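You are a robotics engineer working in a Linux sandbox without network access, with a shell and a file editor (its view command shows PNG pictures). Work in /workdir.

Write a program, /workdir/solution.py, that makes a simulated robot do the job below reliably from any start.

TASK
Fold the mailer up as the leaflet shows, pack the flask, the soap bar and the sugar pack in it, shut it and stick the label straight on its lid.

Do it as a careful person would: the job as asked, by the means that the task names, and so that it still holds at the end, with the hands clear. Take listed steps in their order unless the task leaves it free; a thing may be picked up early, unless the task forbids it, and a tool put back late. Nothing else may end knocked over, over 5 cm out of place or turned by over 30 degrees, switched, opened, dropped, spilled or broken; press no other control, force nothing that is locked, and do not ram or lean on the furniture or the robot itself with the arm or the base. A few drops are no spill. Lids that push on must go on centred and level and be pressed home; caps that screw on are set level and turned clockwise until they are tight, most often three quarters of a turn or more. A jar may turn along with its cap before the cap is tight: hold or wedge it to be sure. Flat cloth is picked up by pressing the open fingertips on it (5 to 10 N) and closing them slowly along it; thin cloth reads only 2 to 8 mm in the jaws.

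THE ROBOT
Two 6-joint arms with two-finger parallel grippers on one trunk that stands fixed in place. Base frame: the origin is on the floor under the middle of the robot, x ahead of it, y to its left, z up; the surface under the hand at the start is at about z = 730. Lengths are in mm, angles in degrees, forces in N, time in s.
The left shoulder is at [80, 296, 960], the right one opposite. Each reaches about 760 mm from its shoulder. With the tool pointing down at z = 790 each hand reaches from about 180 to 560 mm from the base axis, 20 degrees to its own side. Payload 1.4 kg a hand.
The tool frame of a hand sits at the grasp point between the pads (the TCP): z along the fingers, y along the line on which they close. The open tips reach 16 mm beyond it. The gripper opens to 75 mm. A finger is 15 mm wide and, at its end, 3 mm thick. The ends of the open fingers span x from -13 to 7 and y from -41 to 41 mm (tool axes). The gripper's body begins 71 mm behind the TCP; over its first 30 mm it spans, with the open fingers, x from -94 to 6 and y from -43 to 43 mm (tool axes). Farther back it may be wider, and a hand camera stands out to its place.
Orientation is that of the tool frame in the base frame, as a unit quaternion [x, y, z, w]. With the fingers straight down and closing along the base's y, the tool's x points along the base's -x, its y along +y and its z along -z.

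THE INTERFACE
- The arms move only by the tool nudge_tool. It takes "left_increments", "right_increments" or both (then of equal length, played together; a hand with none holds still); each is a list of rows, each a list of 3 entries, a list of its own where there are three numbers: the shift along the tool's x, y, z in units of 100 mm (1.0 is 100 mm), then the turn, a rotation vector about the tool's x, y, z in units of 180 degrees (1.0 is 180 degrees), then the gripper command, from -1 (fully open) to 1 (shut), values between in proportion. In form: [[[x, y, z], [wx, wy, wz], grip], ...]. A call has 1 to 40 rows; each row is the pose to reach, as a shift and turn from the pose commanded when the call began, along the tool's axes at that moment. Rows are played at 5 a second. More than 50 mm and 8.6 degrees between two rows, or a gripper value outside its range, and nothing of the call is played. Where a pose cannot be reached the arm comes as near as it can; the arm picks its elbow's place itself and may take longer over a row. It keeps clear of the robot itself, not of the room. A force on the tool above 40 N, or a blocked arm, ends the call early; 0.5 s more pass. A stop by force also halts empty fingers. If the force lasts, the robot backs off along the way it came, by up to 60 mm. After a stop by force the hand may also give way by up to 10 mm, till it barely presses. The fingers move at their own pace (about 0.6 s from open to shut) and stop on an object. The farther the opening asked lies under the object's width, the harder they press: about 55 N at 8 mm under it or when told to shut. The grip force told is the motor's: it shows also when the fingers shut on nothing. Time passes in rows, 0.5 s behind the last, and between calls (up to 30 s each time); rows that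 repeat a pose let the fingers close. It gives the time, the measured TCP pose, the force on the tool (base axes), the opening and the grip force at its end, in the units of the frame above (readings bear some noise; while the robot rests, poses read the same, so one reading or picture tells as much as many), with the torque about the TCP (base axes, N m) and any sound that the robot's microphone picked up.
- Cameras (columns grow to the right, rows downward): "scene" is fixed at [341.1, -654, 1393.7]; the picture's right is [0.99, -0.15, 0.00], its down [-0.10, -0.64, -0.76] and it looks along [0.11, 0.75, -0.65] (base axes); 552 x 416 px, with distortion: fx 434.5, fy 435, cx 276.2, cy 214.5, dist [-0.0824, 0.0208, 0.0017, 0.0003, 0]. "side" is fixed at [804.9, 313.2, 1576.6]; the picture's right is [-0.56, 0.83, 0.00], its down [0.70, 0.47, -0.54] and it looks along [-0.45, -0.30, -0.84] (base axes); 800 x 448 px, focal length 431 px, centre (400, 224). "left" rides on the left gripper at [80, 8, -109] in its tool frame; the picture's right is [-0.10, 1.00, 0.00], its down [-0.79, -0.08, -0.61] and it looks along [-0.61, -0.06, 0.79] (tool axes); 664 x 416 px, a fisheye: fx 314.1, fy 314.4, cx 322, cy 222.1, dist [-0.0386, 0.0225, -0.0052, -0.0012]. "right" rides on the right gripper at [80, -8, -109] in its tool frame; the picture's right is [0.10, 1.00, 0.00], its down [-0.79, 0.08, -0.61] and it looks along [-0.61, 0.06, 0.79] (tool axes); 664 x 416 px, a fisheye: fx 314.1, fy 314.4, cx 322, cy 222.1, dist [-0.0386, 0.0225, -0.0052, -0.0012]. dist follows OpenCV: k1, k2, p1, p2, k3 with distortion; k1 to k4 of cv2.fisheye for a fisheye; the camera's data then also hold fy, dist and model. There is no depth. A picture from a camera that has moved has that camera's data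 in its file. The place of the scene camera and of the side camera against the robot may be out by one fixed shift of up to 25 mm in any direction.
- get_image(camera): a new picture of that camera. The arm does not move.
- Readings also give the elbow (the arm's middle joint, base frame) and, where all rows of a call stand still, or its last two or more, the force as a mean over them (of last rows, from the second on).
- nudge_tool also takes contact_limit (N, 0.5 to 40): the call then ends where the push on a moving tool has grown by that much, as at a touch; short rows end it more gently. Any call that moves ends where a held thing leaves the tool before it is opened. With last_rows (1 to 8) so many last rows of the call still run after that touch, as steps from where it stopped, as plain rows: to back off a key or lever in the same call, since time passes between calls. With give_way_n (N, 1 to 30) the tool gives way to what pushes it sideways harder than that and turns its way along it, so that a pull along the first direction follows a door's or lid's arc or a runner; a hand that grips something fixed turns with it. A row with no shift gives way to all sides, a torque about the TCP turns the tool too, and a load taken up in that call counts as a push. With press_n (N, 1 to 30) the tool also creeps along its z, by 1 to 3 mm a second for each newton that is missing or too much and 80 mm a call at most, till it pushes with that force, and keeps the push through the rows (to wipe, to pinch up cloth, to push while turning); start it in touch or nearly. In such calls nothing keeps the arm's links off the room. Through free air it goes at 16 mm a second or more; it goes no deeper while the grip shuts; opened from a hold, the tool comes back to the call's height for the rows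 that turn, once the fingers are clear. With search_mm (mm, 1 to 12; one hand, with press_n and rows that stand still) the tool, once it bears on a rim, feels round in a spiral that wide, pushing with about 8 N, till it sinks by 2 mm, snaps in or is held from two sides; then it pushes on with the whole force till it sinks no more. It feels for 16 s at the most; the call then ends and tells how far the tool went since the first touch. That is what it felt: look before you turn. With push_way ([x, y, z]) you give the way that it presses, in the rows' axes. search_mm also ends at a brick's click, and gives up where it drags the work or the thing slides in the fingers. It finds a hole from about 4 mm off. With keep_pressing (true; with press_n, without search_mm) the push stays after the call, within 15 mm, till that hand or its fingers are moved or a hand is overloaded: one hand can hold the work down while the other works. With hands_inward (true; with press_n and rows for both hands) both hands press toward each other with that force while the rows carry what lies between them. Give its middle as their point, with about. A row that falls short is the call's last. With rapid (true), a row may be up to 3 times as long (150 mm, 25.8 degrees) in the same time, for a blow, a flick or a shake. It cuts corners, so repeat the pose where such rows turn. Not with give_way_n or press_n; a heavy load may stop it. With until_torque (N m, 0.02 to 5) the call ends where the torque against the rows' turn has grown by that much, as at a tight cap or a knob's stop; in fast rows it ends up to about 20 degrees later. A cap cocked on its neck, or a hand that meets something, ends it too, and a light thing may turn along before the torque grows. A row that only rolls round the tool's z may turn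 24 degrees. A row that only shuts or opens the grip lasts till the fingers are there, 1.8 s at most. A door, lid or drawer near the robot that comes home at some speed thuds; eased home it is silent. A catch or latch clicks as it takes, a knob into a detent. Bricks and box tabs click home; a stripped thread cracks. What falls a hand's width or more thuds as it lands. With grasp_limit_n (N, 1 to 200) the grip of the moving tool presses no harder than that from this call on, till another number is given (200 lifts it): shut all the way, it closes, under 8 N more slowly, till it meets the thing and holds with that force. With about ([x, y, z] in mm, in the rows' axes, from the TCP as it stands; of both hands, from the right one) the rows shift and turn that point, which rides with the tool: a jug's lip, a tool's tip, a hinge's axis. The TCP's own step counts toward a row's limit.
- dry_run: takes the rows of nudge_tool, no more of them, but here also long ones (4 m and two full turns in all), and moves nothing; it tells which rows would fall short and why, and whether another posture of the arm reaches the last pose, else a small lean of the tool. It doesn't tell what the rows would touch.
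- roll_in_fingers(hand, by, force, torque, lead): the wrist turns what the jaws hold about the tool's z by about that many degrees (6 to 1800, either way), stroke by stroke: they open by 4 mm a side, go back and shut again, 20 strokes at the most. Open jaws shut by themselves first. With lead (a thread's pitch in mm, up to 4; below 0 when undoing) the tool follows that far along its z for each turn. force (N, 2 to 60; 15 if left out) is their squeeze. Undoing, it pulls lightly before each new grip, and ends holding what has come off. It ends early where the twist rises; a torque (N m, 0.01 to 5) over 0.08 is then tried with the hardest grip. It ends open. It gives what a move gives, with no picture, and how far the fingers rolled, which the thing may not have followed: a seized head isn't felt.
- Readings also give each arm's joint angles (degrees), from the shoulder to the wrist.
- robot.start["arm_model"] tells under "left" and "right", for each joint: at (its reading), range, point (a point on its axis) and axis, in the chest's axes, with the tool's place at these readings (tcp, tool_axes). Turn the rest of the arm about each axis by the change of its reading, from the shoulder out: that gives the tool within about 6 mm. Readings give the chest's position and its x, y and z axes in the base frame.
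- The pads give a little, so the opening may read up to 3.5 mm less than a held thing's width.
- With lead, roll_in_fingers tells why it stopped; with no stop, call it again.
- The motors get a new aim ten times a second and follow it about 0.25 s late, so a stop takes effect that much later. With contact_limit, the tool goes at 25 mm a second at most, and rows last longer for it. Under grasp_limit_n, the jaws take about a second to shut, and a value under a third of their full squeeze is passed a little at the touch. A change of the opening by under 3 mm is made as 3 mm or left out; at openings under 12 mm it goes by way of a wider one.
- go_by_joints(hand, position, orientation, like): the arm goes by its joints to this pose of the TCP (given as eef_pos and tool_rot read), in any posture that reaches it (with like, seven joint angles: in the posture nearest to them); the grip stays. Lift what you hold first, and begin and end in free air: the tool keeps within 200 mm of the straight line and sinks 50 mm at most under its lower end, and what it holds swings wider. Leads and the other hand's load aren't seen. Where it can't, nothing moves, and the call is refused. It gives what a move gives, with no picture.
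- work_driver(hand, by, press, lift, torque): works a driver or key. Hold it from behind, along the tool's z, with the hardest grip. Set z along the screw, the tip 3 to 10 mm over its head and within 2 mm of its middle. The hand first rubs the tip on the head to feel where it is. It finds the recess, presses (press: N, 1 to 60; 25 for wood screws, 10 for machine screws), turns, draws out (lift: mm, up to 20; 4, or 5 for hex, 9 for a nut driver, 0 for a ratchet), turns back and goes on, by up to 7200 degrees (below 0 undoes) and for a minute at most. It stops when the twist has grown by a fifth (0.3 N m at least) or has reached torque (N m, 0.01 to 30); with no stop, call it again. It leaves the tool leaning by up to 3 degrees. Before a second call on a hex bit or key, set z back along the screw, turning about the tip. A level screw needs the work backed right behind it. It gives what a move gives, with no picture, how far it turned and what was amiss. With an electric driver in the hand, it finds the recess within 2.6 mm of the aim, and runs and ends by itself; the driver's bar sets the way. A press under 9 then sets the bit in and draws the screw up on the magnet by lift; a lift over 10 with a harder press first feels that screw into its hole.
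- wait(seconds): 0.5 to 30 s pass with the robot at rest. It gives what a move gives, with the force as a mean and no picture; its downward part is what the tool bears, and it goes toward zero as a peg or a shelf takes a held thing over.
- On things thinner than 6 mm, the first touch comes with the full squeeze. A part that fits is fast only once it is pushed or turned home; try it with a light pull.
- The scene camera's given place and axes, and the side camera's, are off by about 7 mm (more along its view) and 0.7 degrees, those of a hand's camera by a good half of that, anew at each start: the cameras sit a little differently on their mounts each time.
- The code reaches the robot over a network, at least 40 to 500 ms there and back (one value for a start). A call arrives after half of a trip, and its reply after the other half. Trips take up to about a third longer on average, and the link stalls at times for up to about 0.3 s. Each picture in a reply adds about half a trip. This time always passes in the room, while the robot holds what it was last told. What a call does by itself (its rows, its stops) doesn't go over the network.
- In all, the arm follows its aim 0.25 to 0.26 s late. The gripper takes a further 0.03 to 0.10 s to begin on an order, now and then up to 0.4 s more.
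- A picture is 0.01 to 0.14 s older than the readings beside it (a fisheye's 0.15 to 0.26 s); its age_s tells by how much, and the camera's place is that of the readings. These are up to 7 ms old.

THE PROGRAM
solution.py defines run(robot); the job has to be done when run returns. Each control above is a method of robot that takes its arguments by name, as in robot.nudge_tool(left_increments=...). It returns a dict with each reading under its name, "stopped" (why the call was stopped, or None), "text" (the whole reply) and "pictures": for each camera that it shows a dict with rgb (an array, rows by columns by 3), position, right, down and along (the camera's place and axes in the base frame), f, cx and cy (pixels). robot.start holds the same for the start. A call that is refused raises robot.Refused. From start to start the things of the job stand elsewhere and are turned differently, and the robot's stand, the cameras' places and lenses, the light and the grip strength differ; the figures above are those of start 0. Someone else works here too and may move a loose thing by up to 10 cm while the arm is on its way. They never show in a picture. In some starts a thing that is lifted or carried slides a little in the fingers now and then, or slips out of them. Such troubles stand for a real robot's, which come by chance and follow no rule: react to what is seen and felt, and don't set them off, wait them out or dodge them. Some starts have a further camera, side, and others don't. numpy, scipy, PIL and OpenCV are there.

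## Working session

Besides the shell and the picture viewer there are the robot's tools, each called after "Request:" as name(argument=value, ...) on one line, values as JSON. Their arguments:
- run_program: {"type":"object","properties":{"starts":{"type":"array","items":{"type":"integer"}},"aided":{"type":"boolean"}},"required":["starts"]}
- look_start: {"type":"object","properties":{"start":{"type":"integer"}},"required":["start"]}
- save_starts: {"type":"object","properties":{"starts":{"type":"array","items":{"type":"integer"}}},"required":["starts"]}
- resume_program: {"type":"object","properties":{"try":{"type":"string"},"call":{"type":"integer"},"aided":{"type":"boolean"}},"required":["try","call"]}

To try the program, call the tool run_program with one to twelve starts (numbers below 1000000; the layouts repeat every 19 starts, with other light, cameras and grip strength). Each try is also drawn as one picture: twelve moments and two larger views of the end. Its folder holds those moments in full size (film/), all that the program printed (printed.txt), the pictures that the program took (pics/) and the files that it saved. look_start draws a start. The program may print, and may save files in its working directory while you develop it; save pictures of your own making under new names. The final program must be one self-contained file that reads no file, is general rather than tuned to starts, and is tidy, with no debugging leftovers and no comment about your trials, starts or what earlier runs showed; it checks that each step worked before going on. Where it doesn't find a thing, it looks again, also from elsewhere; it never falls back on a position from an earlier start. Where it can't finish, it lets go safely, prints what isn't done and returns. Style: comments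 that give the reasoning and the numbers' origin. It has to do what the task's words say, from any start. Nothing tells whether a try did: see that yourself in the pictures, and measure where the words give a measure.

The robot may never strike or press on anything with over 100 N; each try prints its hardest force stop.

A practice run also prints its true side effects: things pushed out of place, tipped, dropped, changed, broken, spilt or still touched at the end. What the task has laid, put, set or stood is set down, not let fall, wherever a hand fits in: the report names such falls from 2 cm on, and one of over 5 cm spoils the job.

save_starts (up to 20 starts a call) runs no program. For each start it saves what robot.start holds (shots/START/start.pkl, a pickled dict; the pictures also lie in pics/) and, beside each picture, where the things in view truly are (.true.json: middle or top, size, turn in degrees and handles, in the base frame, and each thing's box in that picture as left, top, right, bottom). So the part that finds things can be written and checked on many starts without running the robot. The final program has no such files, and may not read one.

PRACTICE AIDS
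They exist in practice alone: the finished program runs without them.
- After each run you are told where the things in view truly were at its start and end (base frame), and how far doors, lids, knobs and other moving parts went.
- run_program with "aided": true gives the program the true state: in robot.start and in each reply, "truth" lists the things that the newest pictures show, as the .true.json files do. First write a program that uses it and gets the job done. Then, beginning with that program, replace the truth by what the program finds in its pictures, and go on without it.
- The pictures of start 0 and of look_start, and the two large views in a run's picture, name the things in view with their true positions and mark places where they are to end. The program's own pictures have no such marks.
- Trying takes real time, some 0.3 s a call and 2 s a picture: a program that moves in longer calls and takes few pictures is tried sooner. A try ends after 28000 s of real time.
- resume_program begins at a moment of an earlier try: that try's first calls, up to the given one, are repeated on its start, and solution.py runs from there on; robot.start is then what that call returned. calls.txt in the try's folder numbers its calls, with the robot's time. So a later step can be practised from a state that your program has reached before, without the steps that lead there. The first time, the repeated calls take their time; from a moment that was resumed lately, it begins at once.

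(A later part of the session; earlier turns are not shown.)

```bash
cd /workdir && export OMP_NUM_THREADS=1; cat /tmp/lb2.py; python3 /tmp/lb2.py 88:3 88:19 88:20 88:23 88:30 88:32 88:44 88:48 88:52 88:55 2>&1 | cut -c1-330
```

```text
import sys,re; sys.path.insert(0,'/workdir/tools')
from fast import *
def f(run):
    R=Run(run); n,l=lines(run,r'\] label \d')[-1]; s=f'{run} {l}\n'; R.ref(n); grip=[float(x) for x in l.split()[2:5]]
    for i in range(n+11,n+22):
        if i not in R.S or R.S[i][3]!='nudge_tool' or R.hand(i)!='right': continue
        w=R.width(i,'right'); T=R.pose(i,'right'); t=R.TT[i-R.n0]['label']; m=R.TT[i-R.n0]['mailer']; lo=Packer.lower_tip(grip,w); z=np.array([12,160,3]) if run[:2]=='87' else np.array([12,1,64])
        s+=f"  {i} w{w:.0f} lo{(apply(T,lo)-z).round()} up{(apply(T,lo*[1,-1,1])-z).round()} L{(apply(inv(tpose(m)),t['centre'])-z).round()} t{t.get('tilt')} y{wrap(t['yaw']-m['yaw']):.0f}\n"
    return s
each(f,sys.argv[1:])
88:3 [755] label 180 50 -30 0.1
  766 w0 lo[-2. -4. 51.] up[-2. -3. 52.] L[-1. -1. 48.] t53 y0
  767 w0 lo[-5. -1. 41.] up[-5. -1. 41.] L[-2.  2. 37.] t52 y0
  768 w0 lo[-3. -5. 21.] up[-3. -5. 21.] L[-0.  0. 18.] t53 y0
  769 w0 lo[-5. -8. 10.] up[-5. -8. 10.] L[ 0.  2. 14.] t50 y0
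  770 w0 lo[-3. -7.  9.] up[-3. -6. 10.] L[ 0.  2. 14.] t50 y0
  771 w22 lo[ -0. -12.  -0.] up[-0.  6. 13.] L[ 2. -4.  8.] t10 y0
  772 w22 lo[-1. -8.  5.] up[-1. 14.  2.] L[ 0. -1. 12.] t23 y0
  773 w22 lo[-1. -9.  2.] up[-1. 12. -0.] L[ 0. -1. 11.] t23 y0
  774 w56 lo[ -0. -42.   5.] up[-2. 14. -0.] L[ 2. -2.  3.] t10 y0
  775 w56 lo[  0. -41.   7.] up[-1. 15.  2.] L[ 3. -3. -0.] t3 y0
  776 w56 lo[ -2. -50.  29.] up[-3.  4. 44.] L[ 2. -3. -0.] t2 y0

88:19 [707] label 0 50 0 0.9
  718 w0 lo[ 1. -5. 54.] up[ 1. -5. 54.] L[ 3.  2. 47.] t37 y0
  719 w0 lo[-0. -4. 40.] up[-0. -4. 40.] L[ 2.  4. 33.] t36 y0
  720 w0 lo[-0. -3. 22.] up[-0. -3. 22.] L[ 2.  4. 16.] t36 y0
  721 w0 lo[  0. -11.   3.] up[  0. -11.   3.] L[4. 0. 5.] t1 y-1
  722 w0 lo[  1. -10.   2.] up[  1. -10.   2.] L[4. 1. 5.] t2 y0
  723 w21 lo[ 2. -9.  1.] up[ 1.  6. 16.] L[4. 1. 4.] t2 y0
  724 w22 lo[-2. -6.  3.] up[-3. 16.  0.] L[4. 1. 7.] t2 y0
  725 w22 lo[-3. -5.  2.] up[-4. 17. -1.] L[4. 1. 7.] t2 y0
  726 w56 lo[ -3. -41.   6.] up[-5. 15. -1.] L[4. 1. 0.] t2 y0
  727 w56 lo[ -0. -40.   8.] up[-2. 16.  1.] L[4. 1. 0.] t2 y0
  728 w56 lo[  2. -47.  20.] up[ 0.  8. 33.] L[5. 2. 0.] t2 y0

88:20 [670] label 0 50 0 1
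  681 w0 lo[ 0. -5. 54.] up[ 0. -5. 54.] L[-1.  1. 51.] t29 y1
  682 w0 lo[-3. -3. 41.] up[-3. -3. 41.] L[-4.  3. 38.] t29 y1
  683 w0 lo[-2. -4. 20.] up[-2. -4. 21.] L[-3.  2. 17.] t29 y1
  684 w0 lo[ 0. -9.  3.] up[ 0. -9.  3.] L[ 1. -0.  7.] t5 y1
  685 w0 lo[  1. -10.   2.] up[  1. -10.   2.] L[ 2. -1.  6.] t1 y0
  686 w22 lo[  1. -11.   1.] up[ 2.  4. 17.] L[ 2. -1.  4.] t2 y0
  687 w22 lo[-2. -8.  4.] up[-1. 13.  1.] L[ 2. -1.  7.] t2 y0
  688 w22 lo[-3. -8.  2.] up[-2. 13. -1.] L[ 2. -1.  7.] t2 y0
  689 w56 lo[ -5. -41.   8.] up[-4. 15.  1.] L[ 3. -2.  0.] t2 y0
  690 w56 lo[ -3. -42.   8.] up[-2. 14.  1.] L[ 3. -2.  0.] t2 y0
  691 w56 lo[ -2. -46.  29.] up[-1.  8. 43.] L[ 3. -2.  0.] t2 y0

88:23 [763] label 0 50 0 0.1
  774 w0 lo[ 2. -5. 51.] up[ 2. -5. 51.] L[ 4.  2. 47.] t30 y0
  775 w0 lo[-2. -4. 36.] up[-2. -4. 36.] L[-0.  4. 33.] t30 y0
  776 w0 lo[-1. -4. 22.] up[-1. -4. 22.] L[ 1.  4. 18.] t30 y0
  777 w0 lo[ -1. -11.   2.] up[ -1. -10.   2.] L[2. 0. 6.] t2 y0
  778 w0 lo[ -1. -11.   2.] up[ -1. -10.   2.] L[3. 0. 6.] t2 y0
  779 w22 lo[-0. -8.  2.] up[-0.  7. 18.] L[3. 0. 5.] t2 y0
  780 w22 lo[-0. -8.  5.] up[-0. 13.  2.] L[ 3.  0. 10.] t0 y0
  781 w22 lo[-2. -8.  4.] up[-2. 14.  1.] L[3. 0. 8.] t1 y0
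  782 w56 lo[ -4. -41.   8.] up[-4. 14.  1.] L[3. 0. 0.] t2 y0
  783 w56 lo[ -1. -39.   9.] up[-0. 16.  2.] L[3. 0. 0.] t2 y0
  784 w56 lo[ -1. -45.  28.] up[-1.  9. 42.] L[3. 0. 0.] t2 y0

88:30 [971] label 0 28 0 0.7
  982 w0 lo[-1. -6. 56.] up[-1. -6. 56.] L[ 2.  2. 47.] t48 y0
  983 w0 lo[-4. -6. 41.] up[-4. -6. 41.] L[-1.  3. 33.] t47 y0
  984 w0 lo[-1. -7. 21.] up[-1. -7. 21.] L[ 3.  3. 15.] t34 y0
  985 w0 lo[ -1. -12.   4.] up[ -1. -12.   4.] L[4. 0. 5.] t2 y0
  986 w0 lo[ -1. -13.   2.] up[ -1. -13.   2.] L[4. 0. 5.] t2 y0
  987 w22 lo[  1. -14.  -1.] up[ 1.  2. 14.] L[5. 0. 3.] t2 y0
  988 w22 lo[  0. -12.   6.] up[ 0. 10.  3.] L[5. 0. 7.] t2 y0
  989 w22 lo[-6. -8.  1.] up[-6. 14. -2.] L[5. 0. 7.] t2 y0
  990 w56 lo[ -7. -42.   6.] up[-6. 14. -1.] L[ 5. -0. -0.] t2 y-1
  991 w56 lo[ -6. -43.   7.] up[-5. 13. -0.] L[ 5. -0. -0.] t2 y-1
  992 w56 lo[ -4. -50.  28.] up[-3.  5. 42.] L[ 4. -0. -0.] t2 y-1

88:32 [803] label 0 23 0 0.9
  814 w0 lo[ 3. -5. 54.] up[ 3. -4. 55.] L[ 5.  1. 54.] t22 y1
  815 w0 lo[ 1. -3. 41.] up[ 1. -3. 41.] L[ 3.  3. 41.] t21 y1
  816 w0 lo[ 3. -5. 22.] up[ 3. -5. 22.] L[ 5.  2. 22.] t22 y1
  817 w0 lo[  2. -13.   3.] up[  2. -12.   3.] L[ 7. -4.  7.] t10 y0
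  818 w0 lo[  7. -12.  -0.] up[  7. -12.   0.] L[ 9. -6.  6.] t2 y0
  819 w22 lo[  5. -14.   0.] up[ 4.  2. 16.] L[ 9. -6.  6.] t2 y-3
  820 w22 lo[  3. -13.   7.] up[3. 9. 4.] L[ 9. -5. 10.] t0 y-4
  821 w22 lo[  3. -12.   5.] up[ 3. 10.  2.] L[ 9. -5.  9.] t1 y-4
  822 w56 lo[  0. -46.   8.] up[1. 9. 1.] L[ 9. -6. -0.] t2 y-4
  823 w56 lo[  2. -46.   9.] up[ 3. 10.  2.] L[ 9. -6. -0.] t2 y-4
  824 w56 lo[  2. -52.  27.] up[ 3.  2. 41.] L[ 9. -6. -0.] t2 y-4

88:44 [699] label 0 23 0 1
  710 w0 lo[-1. -5. 55.] up[-1. -5. 55.] L[-1. -2. 48.] t48 y-8
  711 w0 lo[-2. -3. 43.] up[-2. -3. 43.] L[-2. -0. 36.] t47 y-9
  712 w0 lo[-1. -4. 21.] up[-1. -4. 21.] L[-1.  2. 17.] t35 y-9
  713 w0 lo[ -0. -10.   3.] up[ -0. -10.   3.] L[ 1. -2.  7.] t8 y-9
  714 w0 lo[ -0. -11.   2.] up[ -0. -11.   2.] L[ 1. -2.  7.] t8 y-9
  715 w22 lo[  1. -11.   0.] up[ 1.  4. 16.] L[ 1. -1.  6.] t13 y-12
  716 w22 lo[-1. -8.  5.] up[-1. 13.  2.] L[-3.  9. 11.] t20 y-10
  717 w22 lo[-3. -9.  2.] up[-3. 13. -1.] L[-2.  9.  6.] t2 y-9
  718 w56 lo[ -6. -42.   8.] up[-5. 13.  0.] L[-2.  9.  1.] t2 y-9
  719 w56 lo[ -3. -41.   8.] up[-1. 14.  1.] L[-2.  9.  1.] t2 y-9
  720 w56 lo[ -2. -46.  28.] up[-1.  8. 43.] L[-2.  9.  1.] t2 y-9

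88:48 [735] label 0 50 0 0.8
  746 w0 lo[ 1. -5. 57.] up[ 1. -5. 57.] L[ 1. -1. 50.] t50 y1
  747 w0 lo[-1. -5. 41.] up[-1. -5. 41.] L[-1.  1. 34.] t49 y1
  748 w0 lo[-0. -4. 20.] up[-0. -3. 21.] L[-1.  3. 17.] t46 y1
  749 w0 lo[  0. -10.   3.] up[  0. -10.   3.] L[ 2. -1.  8.] t3 y1
  750 w0 lo[ -0. -11.   3.] up[ -0. -10.   3.] L[ 2. -1.  8.] t2 y1
  751 w21 lo[  2. -10.   1.] up[ 2.  5. 16.] L[2. 0. 6.] t12 y1
  752 w21 lo[ 2. -7.  5.] up[ 2. 14.  2.] L[ 1. 10. 10.] t21 y-1
  753 w21 lo[-1. -7.  3.] up[-1. 14.  0.] L[1. 9. 6.] t2 y-1
  754 w56 lo[ -2. -41.   8.] up[-2. 14.  1.] L[ 1. 10.  1.] t2 y-1
  755 w56 lo[ -1. -42.   9.] up[-0. 14.  1.] L[ 1. 10.  1.] t2 y-1
  756 w56 lo[ -1. -46.  27.] up[-1.  9. 42.] L[ 1. 10.  1.] t2 y-1

88:52 [707] label 0 50 0 0.3
  718 w0 lo[-1. -6. 52.] up[-1. -5. 52.] L[ 4.  2. 50.] t24 y-1
  719 w0 lo[-5. -7. 37.] up[-5. -7. 37.] L[ 1.  3. 36.] t23 y-1
  720 w0 lo[-3. -7. 20.] up[-3. -6. 21.] L[ 2.  3. 19.] t23 y-1
  721 w0 lo[ -4. -11.   2.] up[ -4. -11.   2.] L[ 2. -0.  6.] t3 y-1
  722 w0 lo[ -4. -12.   1.] up[ -4. -12.   2.] L[ 2. -1.  6.] t2 y-1
  723 w22 lo[ -3. -13.   1.] up[-3.  3. 16.] L[2. 1. 6.] t12 y-2
  724 w22 lo[-3. -9.  7.] up[-3. 13.  4.] L[ 3. 10. 10.] t25 y-4
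  725 w22 lo[-6. -9.  4.] up[-6. 13.  1.] L[ 1. 10.  6.] t1 y-6
  726 w55 lo[ -6. -42.   8.] up[-6. 13.  1.] L[ 2. 10.  1.] t2 y-6
  727 w55 lo[ -5. -43.   9.] up[-5. 12.  2.] L[ 2. 10.  1.] t2 y-6
  728 w55 lo[ -2. -48.  27.] up[-2.  6. 41.] L[ 2. 10.  1.] t2 y-6

88:55 [822] label 0 50 0 0.0
  833 w0 lo[-2. -4. 55.] up[-2. -4. 55.] L[-1.  0. 50.] t37 y0
  834 w0 lo[-6. -3. 41.] up[-6. -3. 41.] L[-4.  3. 36.] t36 y0
  835 w0 lo[-3. -4. 22.] up[-3. -4. 22.] L[-1.  1. 16.] t37 y0
  836 w0 lo[ -1. -11.   2.] up[ -1. -11.   2.] L[ 2. -1.  6.] t4 y0
  837 w0 lo[ -2. -12.   2.] up[ -2. -12.   2.] L[ 2. -1.  6.] t2 y0
  838 w21 lo[  0. -12.   1.] up[ 0.  3. 16.] L[ 2. -0.  6.] t9 y0
  839 w22 lo[ -2. -11.   5.] up[-2. 11.  2.] L[-5. 17.  1.] t1 y0
  840 w22 lo[ -5. -10.   4.] up[-5. 12.  1.] L[-5. 17.  1.] t2 y0
  841 w56 lo[ -6. -43.   9.] up[-6. 12.  1.] L[-5. 18.  1.] t2 y0
  842 w56 lo[ -3. -41.   9.] up[-3. 14.  2.] L[-5. 18.  1.] t2 y0
  843 w56 lo[ -3. -47.  29.] up[-3.  7. 43.] L[-4. 18.  2.] t1 y0
```

```bash
cd /workdir && export OMP_NUM_THREADS=1; cat /tmp/lb.py; python3 /tmp/lb.py 88 2>&1 | cut -c1-330; python3 - <<'EOF'
import sys; sys.path.insert(0,'/workdir/tools')
from fast import *
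TT=truths('88:44'); print(TT[-1]['label']); print([ (k,v) for k,v in TT[-1].items() if 'label' in k or 'place' in k or 'spot' in k]); print(TT[-1].keys())
EOF
```

```text
import sys,re; sys.path.insert(0,'/workdir/tools')
from fast import *
def f(run):
    R=Run(run); out=[]; k=lines(run,'DONE (18|1) ')
    if not k: return
    for n,l in lines(run,r'\] label \d'):
        if n<=k[-1][0]: continue
        s=f'{run:6s}{l} '; TT=R.TT[n-R.n0]; L0=TT['label']; R.ref(n)
        Lp=R.G@pose(L0['centre'],rot('z',L0['yaw']))
        s+=str(np.round(L0['centre']))+f" y{L0['yaw']:.0f} "+[x[1][x[1].index('labe')+4:] for x in lines(run,'find labe') if x[0]==n][-1]+'\n   '
        for i in range(n+1,n+11):
            if i not in R.S or R.S[i][3]!='nudge_tool' or R.hand(i)!='right': continue
            ang,ex,r,nm,kw=R.S[i]; a=R.b.arms['right']; set_state(R.b,ex); T=inv(Lp)@a.true_pose(np.array(r['right_joint angles'])[a.USED],0)
            t=R.TT[i-R.n0]['label']
            if i>n+3: s+=f" |{apply(T,TIP).round()} w{r['right_grip_width']} L{apply(inv(Lp)@R.G,t['centre']).round()}{t.get('tilt')} y{t['yaw']-L0['yaw']:.0f}"
        out.append(s)
    return '\n'.join(out[:2])
each(f,sys.argv[1] if len(sys.argv)==2 else sys.argv[1:])
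88:3  [755] label 180 50 -30 0.1 [ 549. -324.  805.] y-121  0.83 [ 1. -0.  1.]
    |[ -8. -22.   8.] w36.9 L[ 0. -0.  0.]0 y0 |[-10. -21.  -4.] w36.9 L[ 0. -0.  0.]0 y0 |[-11.  -3.   9.] w0.3 L[-0.  6. 10.]37 y1 |[-11. -22.  39.] w0.3 L[ -0. -15.  34.]39 y1 |[-9. -3. 74.] w0.3 L[-0.  2. 69.]40 y0 |[-257. -361.   61.] w0.3 L[-254. -351.   54.]53 y45
88:19 [707] label 0 50 0 0.9 [ 491. -295.  805.] y-98  0.76 [-7. -3. -6.]
    |[ -0. -21.  10.] w36.4 L[-0.  0.  0.]0 y0 |[  0. -22.  -7.] w36.4 L[-0.  0.  0.]0 y0 |[-1. -7.  2.] w0.0 L[-0.  1.  0.]20 y0 |[ -1. -25.  27.] w0.0 L[  3. -18.  20.]32 y0 |[-0. -7. 62.] w0.0 L[ 1.  0. 54.]32 y0 |[-315. -161.   59.] w0.0 L[-314. -152.   53.]37 y17
88:20 [670] label 0 50 0 1 [ 481. -375.  805.] y-118  0.82 [ 2. -0.  5.]
    |[  1. -23.   6.] w36.8 L[0. 0. 0.]0 y0 |[ -1. -21.  -4.] w36.8 L[0. 0. 0.]0 y0 |[ 2. -8.  3.] w0.2 L[ 1. -0.  5.]2 y0 |[ -1. -23.  36.] w0.2 L[  0. -16.  32.]22 y0 |[-2. -5. 71.] w0.2 L[-2. -0. 67.]22 y0 |[-265. -248.   60.] w0.2 L[-269. -242.   57.]29 y30
88:23 [763] label 0 50 0 0.1 [ 586. -353.  805.] y-101  0.77 [-4. -2.  1.]
    |[ -2. -25.  10.] w36.5 L[ 0. -0.  0.]0 y0 |[ -2. -24.  -6.] w36.5 L[ 0. -0.  0.]0 y0 |[ -3. -10.   2.] w0.2 L[ 0. -0.  6.]1 y0 |[ -3. -26.  34.] w0.2 L[  1. -17.  30.]23 y0 |[-2. -7. 71.] w0.2 L[-0.  2. 67.]23 y0 |[-331. -308.   58.] w0.2 L[-330. -300.   54.]30 y11
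88:30 [971] label 0 28 0 0.7 [ 283. -303.  805.] y-111  0.80 [ 6.  1. -0.]
    |[  0. -15.   5.] w59.8 L[ 0. -0.  0.]0 y0 |[ -2. -12.  -5.] w59.8 L[ 0. -0.  0.]0 y0 |[-4. -9.  9.] w0.0 L[-0.  3.  9.]10 y0 |[ -3. -28.  35.] w0.0 L[ -0. -19.  23.]63 y0 |[ -3. -10.  69.] w0.0 L[-1. -0. 57.]63 y0 |[-347.  -63.   61.] w0.0 L[-347.  -53.   52.]48 y22
88:32 [789] label 0 23 0 0.9 [ 279. -311.  805.] y-106  0.81 [-0.  1. -0.]
    |[-343. -104.  117.] w75.1 L[0. 0. 0.]0 y0
88:32 [803] label 0 23 0 0.9 [ 279. -311.  805.] y-106  0.81 [ 0. -1. -1.]
    |[  5. -11.   5.] w72.0 L[0. 0. 0.]0 y0 |[-0. -5. -6.] w72.0 L[0. 0. 0.]0 y0 |[  0. -10.   8.] w0.4 L[ 2.  1. 10.]18 y0 |[ -1. -30.  36.] w0.4 L[  2. -20.  31.]40 y0 |[  1. -13.  66.] w0.4 L[ 2. -5. 61.]43 y0 |[-352.  -33.   61.] w0.4 L[-351.  -25.   60.]21 y17
88:44 [699] label 0 23 0 1 [ 301. -401.  805.] y-102  0.84 [3. 0. 0.]
    |[-3.  4. 10.] w72.0 L[ 0. -0.  0.]0 y0 |[-3.  1. -6.] w72.0 L[ 0. -0.  0.]0 y0 |[-3. -4.  7.] w0.4 L[-2.  2. 11.]16 y-4 |[ -3. -22.  35.] w0.4 L[ -1. -23.  26.]67 y-4 |[-3. -5. 65.] w0.4 L[-1. -5. 56.]68 y-4 |[-393.   13.   62.] w0.0 L[-393.   17.   55.]47 y6
88:48 [735] label 0 50 0 0.8 [ 456. -204.  805.] y-100  0.81 [ 3.  0. -3.]
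    |[ -5. -21.  10.] w36.3 L[-0.  0.  0.]0 y0 |[ -0. -23.  -4.] w36.3 L[-0.  0.  0.]0 y0 |[ 1. -8.  4.] w0.2 L[1. 2. 7.]11 y0 |[ -1. -27.  33.] w0.2 L[  0. -19.  27.]42 y1 |[-0. -8. 69.] w0.2 L[-1. -2. 62.]43 y1 |[-216. -155.   61.] w0.2 L[-215. -150.   54.]50 y10
88:52 [707] label 0 50 0 0.3 [ 458. -243.  805.] y-107  0.73 [ 3.  2. -3.]
    |[ -2. -25.   7.] w36.3 L[-0.  0.  0.]0 y0 |[ -3. -24.  -7.] w36.3 L[-0.  0.  0.]0 y0 |[-4. -7.  6.] w0.3 L[1. 3. 8.]11 y-1 |[ -5. -25.  35.] w0.3 L[  1. -14.  34.]16 y-1 |[-4. -6. 72.] w0.3 L[ 0.  2. 71.]16 y-1 |[-201. -205.   59.] w0.3 L[-196. -194.   57.]23 y9
88:55 [822] label 0 50 0 0.0 [ 462. -276.  805.] y-110  0.78 [ 3. -1. -3.]
    |[ -1. -25.   7.] w36.3 L[-0. -0.  0.]0 y0 |[ -2. -22.  -4.] w36.3 L[-0. -0.  0.]0 y0 |[ -0. -10.   2.] w0.0 L[-0. -0.  5.]2 y0 |[ -3. -26.  36.] w0.0 L[ -0. -17.  31.]31 y0 |[-2. -8. 69.] w0.0 L[-1.  1. 65.]31 y0 |[-272. -231.   60.] w0.0 L[-273. -224.   55.]37 y34
{'name': 'label', 'centre': [410.0, -19.0, 794.0], 'size': [85.0, 46.0, 0.0], 'yaw': -97.0, 'tilt': 2, 'foot_top_z': [793.0, 796.0]}
[('label', {'name': 'label', 'centre': [410.0, -19.0, 794.0], 'size': [85.0, 46.0, 0.0], 'yaw': -97.0, 'tilt': 2, 'foot_top_z': [793.0, 796.0]}), ('label feeder', {'name': 'label feeder', 'centre': [360.0, -413.0, 767.0], 'size': [120.0, 118.0, 75.0], 'yaw': -102.0, 'tilt': 0, 'foot_top_z': [730.0, 805.0]})]
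dict_keys(['mailer', 'flask', 'mailer inside', 'soap bar', 'sugar pack', 'label', 'mailer front wall', 'mailer right outer wall', 'mailer back wall', 'mailer right front ear', 'mailer right wall top', 'mailer right back ear', 'mailer right inner wall', 'mailer left outer wall', 'mailer left front ear', 'mailer left back ear', 'label feeder', 'mailer right lid wing', 'mailer left inner wall', 'mailer left wall top', 'mailer left lid wing', 'mailer lid', 'mailer tuck flap', 'leaflet'])
```

```bash
cd /workdir && sed -n '/^def square_up/,$p' src/find.py; cat exp/lab.py; cat /tmp/lp.py; sed -n '/^class Picture/,$p' src/cam.py; sed -n '/    def picture/,/    def send/p' src/bot.py
```

```text
def square_up(picture, T):
    """Refine the label's pose by its four edges: there the blue falls off, whatever it lies on."""
    x, y, nx, ny = np.array([(x, 23 * s, 0, s) for x in range(-36, 37, 6) for s in (1, -1)]
                            + [(42.5 * s, y, s, 0) for y in range(-18, 19, 6) for s in (1, -1)]).T[..., None]
    offsets = np.arange(-4, 6, 0.25)
    for _ in range(2):
        lines = np.stack(np.broadcast_arrays(x + nx * offsets, y + ny * offsets, 0), -1)
        blue = picture.sample(apply(T, lines), picture.colour)[0][..., 2]
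        found = offsets[gaussian_filter1d(blue, 3, axis=1, order=1).argmin(1)]
        effects = np.c_[nx, ny, np.radians(x * ny - y * nx), np.ones(len(x))]       # of shift, turn and size
        fit = least_squares(lambda v: effects @ v - found, np.zeros(4), loss='soft_l1', f_scale=0.3).x
        T = T @ pose([*fit[:2], 0], rot('z', fit[2]))
    return T


def find_anywhere(pictures, name, middles):
    """Search each picture widely round these places, and take the find on which the pictures agree best:
    whatever else looks alike does not lie at the thing's height, and so seems to move between them."""
    finds = [match(picture, LOOKS[name], pose([*middle, TABLE - BOUNDS[name][0][2]]), 290, 5, np.arange(0.0, 360, 12))
             for picture in pictures for middle in middles]
    places = [T for _, T in sorted(finds, key=lambda found: -found[0])[:6]]
    seen = [sorted((match(picture, LOOKS[name], T, 15, 2, np.arange(-9, 9.1, 3)) for picture in pictures), key=lambda found: -found[0])
            for T in places]
    return max(seen, key=lambda views: views[0][0] + (views[1][0] + views[2][0]) / 2)[0]
RESCUE = False
CAP = 900
def experiment(d):
    Packer.LABEL_SPOT = np.array([12, 160, 3.0])
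    k = int(d.start['left_eef_pos'][0] * 10) % 3
    Packer.LABEL_GRIPS = [g for g in Packer.LABEL_GRIPS if g[1] <= (50, 35, 23)[k]]
    b = whole(d, 1)
    for st in STAGES[-2:-1]:
        try: b.perform(st[1])
        except Failure as e: d.say('FAIL', e); break
        finally:
            t, m = d.truth['label'], d.truth['mailer']
            d.say('LABEL', (rot('z', -m['yaw']) @ np.subtract(t['centre'], m['centre'])).round(), round(wrap(t['yaw'] - m['yaw'])), t['tilt'])
    b.withdraw()
import sys; sys.path.insert(0,'/workdir/tools')
from lib import *
ims=[]
for spec in sys.argv[1:]:
    run,n=spec.rsplit(':',1); n=int(n)
    L=sum([pickle.load(open(f,'rb')) for f in sorted(glob.glob(folder(run)+'/log?.pkl'))],[]); n0=int(open(folder(run)+'/solution.py').read().split('\nN0 = ')[-1].split('\n')[0])
    nm,kw,r,ex=L[n-n0]; assert nm=='get_image',(spec,[(i+n0) for i in range(n-n0-5,n-n0+6) if L[i][0]=='get_image'])
    im=cv2.imdecode(np.frombuffer(r['pictures'][kw['camera']]['rgb'],np.uint8),1)[::-1,::-1,::-1]
    im=np.ascontiguousarray(im[110:400,150:520]); cv2.putText(im,spec,(3,14),0,0.5,(255,255,0),1); ims.append(im)
save(sheet(ims,3))
class Picture:
    """One camera picture with its lens; T is the camera's pose (x right, y down, z along)."""

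    def __init__(self, name, data):
        self.name = name
        self.rgb = np.ascontiguousarray(data['rgb'])
        self.f = np.array([data['f'], data.get('fy', data['f'])], float)
        self.c = np.array([data['cx'], data['cy']], float)
        self.model = data.get('model', 'pinhole')
        self.dist = np.array(data.get('dist', np.zeros(5)), float)
        axes = np.array([data['right'], data['down'], data['along']], float).T
        self.given = pose(data['position'], Rotation.from_matrix(axes).as_matrix())
        self.T = self.given
        self.size = np.array(self.rgb.shape[1::-1])

    def pixels(self, pts):
        """Pixels of points given in the camera's frame, and which of them fall in the picture."""
        x, y, z = np.moveaxis(pts, -1, 0)
        k = self.dist
        if self.model == 'fisheye':
            r = np.hypot(x, y) + 1e-9
            t = np.arctan2(r, z)
            ok = t < 1.08
            t2 = np.minimum(t, 1.5) ** 2
            s = t * (1 + t2 * (k[0] + t2 * (k[1] + t2 * (k[2] + t2 * k[3])))) / r
            uv = np.stack([x * s, y * s], -1)
        else:
            ok = z > 10
            x, y = x / np.maximum(z, 10), y / np.maximum(z, 10)
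            r2 = np.minimum(x * x + y * y, 1.5)
            s = 1 + r2 * (k[0] + r2 * (k[1] + r2 * k[4]))
            uv = np.stack([x * s + 2 * k[2] * x * y + k[3] * (r2 + 2 * x * x),
                           y * s + k[2] * (r2 + 2 * y * y) + 2 * k[3] * x * y], -1)
        uv = uv * self.f + self.c
        return uv, ok & np.all((uv >= 0) & (uv <= self.size - 1), -1)

    def project(self, pts, T=None):
        return self.pixels(apply(inv(self.T if T is None else T), pts))

    def rays(self, uv):
        """Unit rays, in the camera's frame, through these pixels."""
        d = (np.asarray(uv, float) - self.c) / self.f
        k = self.dist
        if self.model == 'fisheye':
            r = np.linalg.norm(d, axis=-1) + 1e-9
            t = r.copy()
            for _ in range(6):
                t2 = t * t
                t = r / (1 + t2 * (k[0] + t2 * (k[1] + t2 * (k[2] + t2 * k[3]))))
            return np.concatenate([d * (np.sin(t) / r)[..., None], np.cos(t)[..., None]], -1)
        p = np.concatenate([d, np.ones(d.shape[:-1] + (1,))], -1)
        for _ in range(6):
            p[..., :2] -= ((self.pixels(p * 100)[0] - self.c) / self.f - d)
        return p / np.linalg.norm(p, axis=-1, keepdims=True)

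    def on_plane(self, uv, z):
        """Where the rays through these pixels meet the level plane at height z."""
        d = self.rays(uv) @ self.T[:3, :3].T
        return self.T[:3, 3] + d * ((z - self.T[2, 3]) / np.minimum(d[..., 2:], -1e-3))

    def sample(self, pts, image=None):
        """The picture's colours at a grid of base-frame points, and which of them it shows."""
        uv, ok = self.project(pts)
        uv = uv.astype(np.float32)
        return cv2.remap(self.rgb if image is None else image, uv[..., 0], uv[..., 1], cv2.INTER_LINEAR), ok
    def picture(self, name, data=None):
        picture = Picture(name, data or self.robot.get_image(camera=name)['pictures'][name])
        if name in HANDS:
            picture.q, picture.way = self.arms[name].q, self.arms[name].way
        picture.T = self.tracker.camera(picture)[0]
        picture.colour = picture.rgb * self.gains.get(name, np.float32(1))
        picture.covered = np.zeros(picture.rgb.shape[:2], np.uint8)
        for arm in self.arms.values():
            draw_arm(picture.covered, picture, arm)
        return picture

    def glance(self, *names, moved=0, changed=None, spread=8, otherwise=None):
        """Take pictures and bring the mailer's state up to date. Returns how many edge points fit.
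        Changed gives the angles at which creases should now stand, otherwise those at which a failure would leave them."""
        pictures = [self.picture(name) for name in names]
        self.tracker.loosen(moved, changed or {}, spread)
        return self.tracker.update(pictures, changed or (), otherwise)

    def look(self, *names, moved=2, **creases):
        """As glance; where the mailer is not as expected, all cameras search for it."""
        self.check(self.glance(*names, moved=moved, **creases) or self.glance('scene', *HANDS, moved=20, **creases),
                   'the mailer cannot be made out')

    def send(self, hand, table, **options):
```

```bash
cd /workdir && cp -r src old/src_088 && grep -n "def warmth" -A6 src/*.py; sed -n '1,75p' src/find.py; cat tools/ed.py
```

```text
# ---------------------------------------------------------------- finding things

def plane(T, xs, ys):
    """A grid of base-frame points in the xy plane of pose T; its rows follow x, its columns y."""
    x, y = np.meshgrid(xs, ys, indexing='ij')
    return apply(T, np.stack([x, y, 0 * x], -1))


def find_blank(picture):
    """The flat blank's pose, and the share of it that is seen there: its outline is laid over
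    the picture's warm colours, at every place and turn."""
    xs, ys, own = np.arange(-250, 1150, 6), np.arange(-800, 800, 6), np.arange(-330, 331, 6)
    colours, seen = picture.sample(plane(pose([0, 0, TABLE + CARD]), xs, ys), cv2.blur(picture.rgb, (3, 3)))
    red, green, blue = np.moveaxis(colours + 4.0, -1, 0)
    warmth = np.log(red / blue)
    card = (warmth > 0.25) & (warmth < 0.85) & (green > 1.1 * blue) & (red > green)
    votes = (seen * (green > 45) * np.where(card, 1, -1)).astype(np.float32)        # the dark arms have no vote
    best = 0, None
    for turn in range(-180, 180, 3):
        grid = plane(pose(R=rot('z', -turn)), own, own)
        shape = np.any([inside(panel.outline, grid) for panel in PANELS.values()], 0).astype(np.float32)
        template = 2 * shape - cv2.dilate(shape, np.ones((9, 9)))
        scores = cv2.matchTemplate(votes, template, cv2.TM_CCORR) / np.abs(template).sum()
        i, j = np.unravel_index(scores.argmax(), scores.shape)
        if scores[i, j] > best[0]:
            best = scores[i, j], pose([xs[i] - own[0], ys[j] - own[0], TABLE], rot('z', turn))
    return best


# What things look like from above, print reading along x: rectangles (x from, x to, y from, y to; mm),
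# their colours after white balance, and how far their sides go down.
WOOD, PAPER = (112, 120, 116), (215, 215, 210)
LOOKS = {
    'flask': (((-46.5, 33, -22, 22), (195, 195, 175), 16), ((-37, 24, 0, 16.5), (105, 155, 110), 0), ((33, 46.5, -8, 8), (55, 135, 70), 16)),
    'soap bar': (((-37, 37, -23, 23), (215, 160, 180), 20), ((-37, 37, 0, 23), (205, 105, 140), 0)),
    'sugar pack': (((-35, 35, -24, 24), (205, 135, 45), 20), ((-35, 35, 0, 24), (170, 100, 60), 0)),
    'label': (((-60, 60, 2, 118), (62, 64, 72), 75), ((-42.5, 42.5, -23, 23), PAPER, 0), ((11, 36, -15, 3), (140, 140, 137), 0)),
}
# The room that they take, from the middle of their tops; the label's takes in its feeder.
BOUNDS = {'flask': ((-46.5, -22, -20), (46.5, 22, 0)), 'soap bar': ((-37, -23, -20), (37, 23, 0)),
          'sugar pack': ((-35, -24, -20), (35, 24, 0)), 'label': ((-60, -23, -75), (60, 118, 0))}
ITEMS = ('soap bar', 'sugar pack', 'flask')
LEAFLET_FOOT = (((-240, 240, -30, 0), WOOD, 0), ((-210, 210, 0, 30), PAPER, 0))


def tones(colour, ground):
    """Two hues and the brightness, against the ground's. They level off, so that glare and shade change little."""
    red, green, blue = np.moveaxis(np.log((colour + 15.0) / np.add(ground, 15)), -1, 0)
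    return np.float32(np.stack([np.tanh(4 * (red - green)), np.tanh(2.5 * (blue - green)), 0.7 * np.tanh(1.5 * green)], -1))


def paint(looks, slope, step, ground):
    """A thing as it shows in the plane of its top, seen along rays of this slope (x and y by z). Also gives the first pixel's place."""
    patches = [(np.add(rect, np.repeat(slope * depth * t, 2)), 0.7 * np.array(colour)) for t in np.linspace(1, 0.2, 5)
               for rect, colour, depth in looks if depth] + [look[:2] for look in looks]
    rects = np.array([rect for rect, _ in patches])
    xs, ys = [np.arange(rects[:, k].min() - 10, rects[:, k + 1].max() + 10, step) for k in (0, 2)]
    drawing = np.full((len(xs), len(ys), 3), ground, float)
    for (a, b, c, d), colour in patches:
        share = np.outer(*[np.clip(np.minimum(v - low, high - v) / step + 0.5, 0, 1) for v, low, high in ((xs, a, b), (ys, c, d))])
        drawing += share[..., None] * (colour - drawing)
    return drawing, np.array([xs[0], ys[0], 0])


def match(picture, looks, T, reach, step, turns, ground=WOOD):
    """Lay a thing's looks over the picture, in the plane of pose T: up to `reach` from T and at these turns.
    Returns the best correlation and the pose that gives it."""
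    eye = apply(inv(T), picture.T[:3, 3])
    slope = eye / max(eye[2] + looks[0][2], np.hypot(*eye[:2]) / 1.5)
    drawing, corner = paint(looks, np.zeros(2), step, ground)
    half = int((reach + np.linalg.norm(corner[:2] + step * np.array(drawing.shape[:2])) + looks[0][2] * np.hypot(*slope[:2])) / step)
    span = np.arange(-half, half + 1) * step
    grid = plane(T, span, span)
def sub(f,a,b,n=1):
    f=f if '/' in f else f'/workdir/src/{f}.py'
    s=open(f).read(); assert s.count(a)==n or (n==0 and a in s),(f,a,s.count(a)); open(f,'w').write(s.replace(a,b))
def put(f,start,end,new):
    """replace from `start` up to (not including) `end` (None: the file's end)"""
    f=f if '/' in f else f'/workdir/src/{f}.py'
    s=open(f).read(); assert s.count(start)==1,(start,s.count(start)); a=s.index(start); b=len(s) if end is None else s.index(end,a+1); open(f,'w').write(s[:a]+new+s[b:])
```

```bash
cd /workdir && export OMP_NUM_THREADS=1 && python3 - <<'EOF'
import sys; sys.path.insert(0,'tools')
from ed import *
sub('find','''def find_anywhere(''','''def edge_turn(picture, T):
    """How far an edge from paper to card, which should lie along the x axis of pose T, is turned against it."""
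    def sharpness(turn):
        grid = plane(T @ pose(R=rot('z', turn)), np.arange(-34, 35), np.arange(-20, 20, 0.5))
        red, _, blue = np.moveaxis(picture.sample(grid)[0] + 10.0, -1, 0)
        return gaussian_filter1d(np.log(red / blue).mean(0), 2, order=1).max()

    return max(np.arange(-18, 18.1, 0.5), key=sharpness)


def find_anywhere(''')
put('pack','    def laying_pose(','    def choose_label_grip','''    def far_edge(self, turn=0):
        return self.tracker.M @ pose(self.LABEL_SPOT + [0, 23, 0], rot('z', turn))

    def laying_pose(self, grip, Y, Z, opening=0, lean=45):
        """The lower fingertip this far from where it holds the laid label."""
        bearing, _, pitch = grip
        R = rot('x', min(lean, 45 - abs(pitch) / 4)) @ upright(bearing, pitch)
        return self.far_edge(self.swivel) @ pose([0, Y - 35, Z], R) @ pose(-self.lower_tip(grip, opening))

    def pinning_pose(self, grip, opening, height=0):
        """The hand leaning back a little, so that the upper fingertip stands on the laid label."""
        return self.laying_pose(grip, 17 - opening * cos(8), height + opening * sin(8), opening, -8)

''')
sub('pack','''(self.pinning_pose(grip, 22), 22), (self.pinning_pose(grip, 56), 56)]''','''(self.pinning_pose(grip, 28), 28), (self.pinning_pose(grip, 56), 56)]''')
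put('pack','    def lay_label(','    def find_label','''    def straighten_label(self, hand, place, lift):
        """Swivel the hand about the label's far edge till that lies straight. It does not stick before it is pressed."""
        for _ in range(3):
            askew = edge_turn(self.picture(hand), self.far_edge())
            if abs(askew) < 1.8:
                return
            self.go(hand, pose(lift * UP) @ place(), speed=4)
            self.swivel = np.clip(self.swivel - askew, -14, 14)
            self.go(hand, pose(lift * UP) @ place(), place(), speed=3)

    def lay_label(self, hand, grip):
        """Let the far edge touch first and lower the label on to the lid. It sticks to the lower finger,
        so the upper one pins it down while the jaws open."""
        self.swivel = 0
        self.approach(hand, lambda: self.laying_pose(grip, 7, 70))
        self.creep(hand, self.laying_pose(grip, 7, 22), 30 * UP)
        self.go(hand, self.laying_pose(grip, 2, 12), self.laying_pose(grip, 0, 4), speed=4)
        self.straighten_label(hand, lambda: self.laying_pose(grip, 0, 4), 14)
        self.unload()
        self.go(hand, self.laying_pose(grip, 0, 4, 22), opening=[22], speed=4, hold=4)
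        self.go(hand, self.laying_pose(grip, -5, 5, 25, 20), self.pinning_pose(grip, 28, 6), opening=[25, 28], speed=6)
        self.straighten_label(hand, lambda: self.pinning_pose(grip, 28, 6), 0)
        for opening, force in ((28, 1), (28, 7), (56, 7)):
            self.go(hand, self.pinning_pose(grip, opening), opening=[opening], push=-force * UP, speed=4, hold=4)
        self.go(hand, self.here(hand))
        self.go(hand, self.laying_pose(grip, -38, 30, 56, 15), speed=8)

''')
sub('pack','''    missed = np.eye(4) ''','''    swivel = 0          # degrees by which the hand is turned to make up for a label that sits askew in it
    missed = np.eye(4) ''')
sub('pack','LABEL_SPOT = np.array([12, 1, 64.0])','LABEL_SPOT = np.array([12, 3, 64.0])')
EOF
cat > exp/lab.py <<'EOF'
RESCUE = False
CAP = 900
def experiment(d):
    Packer.LABEL_SPOT = np.array([12, 160, 3.0])
    k = int(d.start['left_eef_pos'][0] * 10) % 3
    wrong = (0, 6, 0, -6)[int(d.start['left_eef_pos'][1] * 10) % 4]
    Packer.LABEL_GRIPS = [g for g in Packer.LABEL_GRIPS if g[1] <= (50, 50, 23)[k]]
    path = Packer.peeling_path
    def bad(self, grip):
        L = self.things['label'].T
        return [(L @ pose([0, -15, 0], rot('z', wrong)) @ pose([0, 15, 0]) @ inv(L) @ T, o) for T, o in path(self, grip)]
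    Packer.peeling_path = bad
    b = whole(d, 1)
    d.say('wrong', wrong)
    for st in STAGES[-2:-1]:
        try: b.perform(st[1])
        except Failure as e: d.say('FAIL', e); break
        finally:
            t, m = d.truth['label'], d.truth['mailer']
            d.say('LABEL', (rot('z', -m['yaw']) @ np.subtract(t['centre'], m['centre'])).round(), round(wrap(t['yaw'] - m['yaw'])), t['tilt'])
    b.withdraw()
EOF
cat tools/mocks.sh; python3 tools/build.py lab && tools/mocks.sh 0 2>&1 | tail -8; for r in runs/087_start*; do echo $r $(grep -h "LABEL\|\] label \|FAIL" $r/log.txt | tr '\n' ' '); done
```

```text
#!/bin/bash
# mocks.sh starts... : the planning-only mock on many layouts, two at a time
export OMP_NUM_THREADS=1 OPENBLAS_NUM_THREADS=1; mkdir -p /tmp/mock; cp /workdir/solution.py /tmp/mock/sol.py; export SOL=/tmp/mock/sol.py
printf '%s\n' "$@" | xargs -P 2 -I{} sh -c 'python3 /workdir/tools/mock.py {} > /tmp/mock/{}.txt 2>&1'
runs/087_start0 [58] label 0 50 15 1 [82] LABEL [ 15. 160. 2.] -1 0
runs/087_start12 [58] FAIL no hand can get at the label [58] LABEL [349. 224. 74.] 8 0
runs/087_start13 [58] label 0 28 0 0.7 [84] FAIL the label is not to be seen on the lid [84] LABEL [270. 110. 73.] 4 0
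runs/087_start14 [58] label 180 35 -30 -0.2 [81] LABEL [ 9. 165. 2.] 3 0
runs/087_start16 [58] label 0 23 0 1 [60] FAIL the label is no longer where it was [60] LABEL [326. 52. 74.] -24 0
runs/087_start17 [58] label 0 50 15 1.0 [81] LABEL [ 11. 175. 1.] 3 0
runs/087_start2 [58] label 0 23 15 1 [81] LABEL [ 10. 167. 2.] -1 0
runs/087_start3 [58] label 0 50 15 1 [81] LABEL [ 14. 153. 1.] -19 0
runs/087_start5 [58] label 0 35 0 1 [81] LABEL [ 18. 158. 2.] 0 0
runs/087_start6 [58] label 0 23 0 1 [81] LABEL [ 17. 161. 2.] 0 0
runs/087_start7 [58] label 0 23 0 1 [60] FAIL the label is no longer where it was [60] LABEL [301. 35. 74.] -12 0
runs/087_start8 [58] label 0 35 0 1 [81] LABEL [ 11. 168. 2.] 0 0
```

```bash
cd /workdir && tail -8 /tmp/mock/0.txt; cat src/dev.py
```

```text
[40] DONE 0 find_mailer 1s
[56] DONE 1 find_things 0s
[56] wrong -6
[58] FAIL no hand can get at the label
[58] LABEL [191. 294.  74.] 29 0
mock ok, calls 59, 2 s

import pickle, json, time, base64, zlib, traceback
np.set_printoptions(precision=2, suppress=True, linewidth=200)
class Dev:
    """development wrapper: logs all calls"""
    def __init__(s, robot):
        Dev.it = s; s.r = robot; s.start = robot.start; s.Refused = robot.Refused; s.n = N0; s.txt = open('log.txt', 'w'); s.bot = None; s.strict = False; s.verbose = False
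        s.log = [('start', {}, robot.start, {})]; s.truth = {}; s.note(robot.start)
    def note(s, r):
        s.fresh = []
        for t in r.get('truth') or []:
            s.truth[t['name']] = t; s.fresh.append(t['name'])
        for n in list(s.fresh):
            w = 'mailer ' + n.split()[-2] + ' wall' if n.endswith(' ear') else None
            if w and w not in s.fresh and np.hypot(*s.truth[n]['axis'][:2]) < 0.5:
                a = s.truth[n]['axis']; y = np.radians(s.truth['mailer']['yaw']); out = np.array([-np.sin(y), np.cos(y)]) * (1 if 'back' in n else -1)
                s.truth[w] = dict(now=float(np.degrees(np.arctan2(abs(a[2]), np.sign(a[2]) * out @ a[:2])))); s.fresh.append(w)
    def say(s, *a):
        s.txt.write(' '.join(map(str, (f'[{s.n}]', *a))) + '\n'); s.txt.flush()
    def angles(s):
        m = s.truth.get('mailer', {})
        return f"M{m.get('centre')} {m.get('yaw')} t{m.get('tilt')} " + ' '.join(f"{''.join(w[0] for w in n.split()[1:])}={s.truth[n]['now']:.1f}" for n in sorted(s.fresh) if abs(s.truth[n].get('now', 0)) > 0.25)
    def __getattr__(s, name):
        f = getattr(s.r, name)
        def call(**kw):
            r = f(**kw); s.n += 1; s.note(r)
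            ex = {}
            if s.bot: ex = {h: dict(told=a.told.copy(), goal=a.goal.copy(), q=a.q.copy(), way=a.way.copy()) for h, a in s.bot.arms.items()}; ex['x'] = s.bot.tracker.x.copy()
            s.log.append((name, kw, r, ex))
            odd = [l for l in r['text'].split('\n') if l and not l.startswith(('time', 'left_', 'right_', 'chest', 'taken', 'stops so far')) and 'joints allow' not in l]
            if odd or r['stopped']: s.say('ODD', [o[:70] for o in odd])
            if s.strict and name != 'dry_run' and ('out of reach' in r['text'] or r['stopped'] and 'contact_limit' not in kw): raise RuntimeError('stop')
            if r.get('time', 0) > globals().get('CAP', 1e9): raise RuntimeError('time cap')
            return r
        return call
    def state(s):
        b = s.bot
        def plain(o):
            if type(o).__module__ == Bot.__module__ and not isinstance(o, (Dev, Picture)):
                return ('OBJ', type(o).__name__, {k: plain(v) for k, v in o.__dict__.items() if k not in ('robot', 'reply', 'bot') and not (isinstance(o, Tracker) and k == 'arms')})
            if isinstance(o, dict): return {k: plain(v) for k, v in o.items()}
            if isinstance(o, (Picture, Dev)): return None
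            return o
        return pickle.dumps((s.n, plain(b)))
    def mark(s, name):
        open(f'mark_{name}.pkl', 'wb').write(s.state()); s.say('MARK', name)
    def restore(s):
        def build(o):
            if isinstance(o, tuple) and len(o) == 3 and isinstance(o[0], str) and o[0] == 'OBJ':
                x = object.__new__(globals()[o[1]]); x.__dict__.update({k: build(v) for k, v in o[2].items()}); return x
            if isinstance(o, dict): return {k: build(v) for k, v in o.items()}
            return o
        b = build(pickle.loads(zlib.decompress(base64.b64decode(STATE)))[1]); b.tracker.arms = b.arms; b.robot = s; s.bot = b; b.reply = s.start
        return b
    def save(s):
        def small(r):
            if not r.get('pictures'): return r
            return {**r, 'pictures': {k: {**p, 'rgb': cv2.imencode('.jpg', np.uint8(p['rgb'])[..., ::-1], [cv2.IMWRITE_JPEG_QUALITY, 93, cv2.IMWRITE_JPEG_SAMPLING_FACTOR, cv2.IMWRITE_JPEG_SAMPLING_FACTOR_444])[1].tobytes()} for k, p in r['pictures'].items()}}
        L = [(n, kw, small(r), {k: v.astype(np.float64)[np.triu_indices(len(v))] if k == 'P' else v for k, v in ex.items()}) for n, kw, r, ex in s.log]
        for k in range(0, len(L), 300): pickle.dump(L[k:k + 300], open(f'log{k // 300}.pkl', 'wb'))

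def run(robot):
    d = Dev(robot)
    try:
        experiment(d)
    except Exception:
        t = [l[:150] for l in traceback.format_exc().split("\n") if l.strip(" ~^")]; d.say("\n".join(t[3:5] + t[-3:]))
    finally:
        d.save()
        if d.bot: d.mark('end')
```

```bash
cd /workdir && export OMP_NUM_THREADS=1 && for Y in 90 160; do sed -i "s/np.array(\[12, [0-9]*, 3.0\])/np.array([12, $Y, 3.0])/" exp/lab.py; python3 tools/build.py lab && tools/mocks.sh 0 1 2 3 4 5 6 7 8 9 10 11 13 16 17; for n in 0 1 2 3 4 5 6 7 8 9 10 11 13 16 17; do echo $Y $n $(grep -h "\] label \|FAIL\|wrong\|Error" /tmp/mock/$n.txt); done; done
```

```text
90 0 [56] wrong -6 [58] label 0 50 0 1
90 1 [56] wrong -6 [58] label 0 50 0 1
90 2 [56] wrong 0 [58] FAIL no hand can get at the label
90 3 [56] wrong 6 [58] label 0 50 0 1
90 4 [56] wrong 0 [58] label 0 50 0 1
90 5 [56] wrong 0 [58] label 0 35 0 1
90 6 [56] wrong 0 [58] label 0 23 0 1
90 7 [56] wrong 0 [58] label 0 23 0 1
90 8 [56] wrong 6 [58] FAIL no hand can get at the label
90 9 [56] wrong 0 [58] FAIL no hand can get at the label
90 10 [56] wrong 6 [58] FAIL no hand can get at the label
90 11 [56] wrong 0 [58] label 0 23 0 1
90 13 [56] wrong -6 [58] label 0 23 0 1
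90 16 [56] wrong 0 [58] label 0 23 0 1
90 17 [56] wrong -6 [58] label 0 50 0 0.7
160 0 [56] wrong -6 [58] FAIL no hand can get at the label
160 1 [56] wrong -6 [58] FAIL no hand can get at the label
160 2 [56] wrong 0 [58] FAIL no hand can get at the label
160 3 [56] wrong 6 [58] FAIL no hand can get at the label
160 4 [56] wrong 0 [58] label 0 50 0 0.7
160 5 [56] wrong 0 [58] label 0 35 0 1
160 6 [56] wrong 0 [58] label 0 23 0 1.0
160 7 [56] wrong 0 [58] label 0 23 0 1
160 8 [56] wrong 6 [58] label 0 50 0 1
160 9 [56] wrong 0 [58] FAIL no hand can get at the label
160 10 [56] wrong 6 [58] FAIL no hand can get at the label
160 11 [56] wrong 0 [58] FAIL no hand can get at the label
160 13 [56] wrong -6 [58] label 0 23 0 1
160 16 [56] wrong 0 [58] label 0 23 0 1
160 17 [56] wrong -6 [58] FAIL no hand can get at the label
```

```bash
cd /workdir && sed -i "s/np.array(\[12, [0-9]*, 3.0\])/np.array([12, 90, 3.0])/" exp/lab.py; python3 tools/build.py lab
```

```text
(no output)
```

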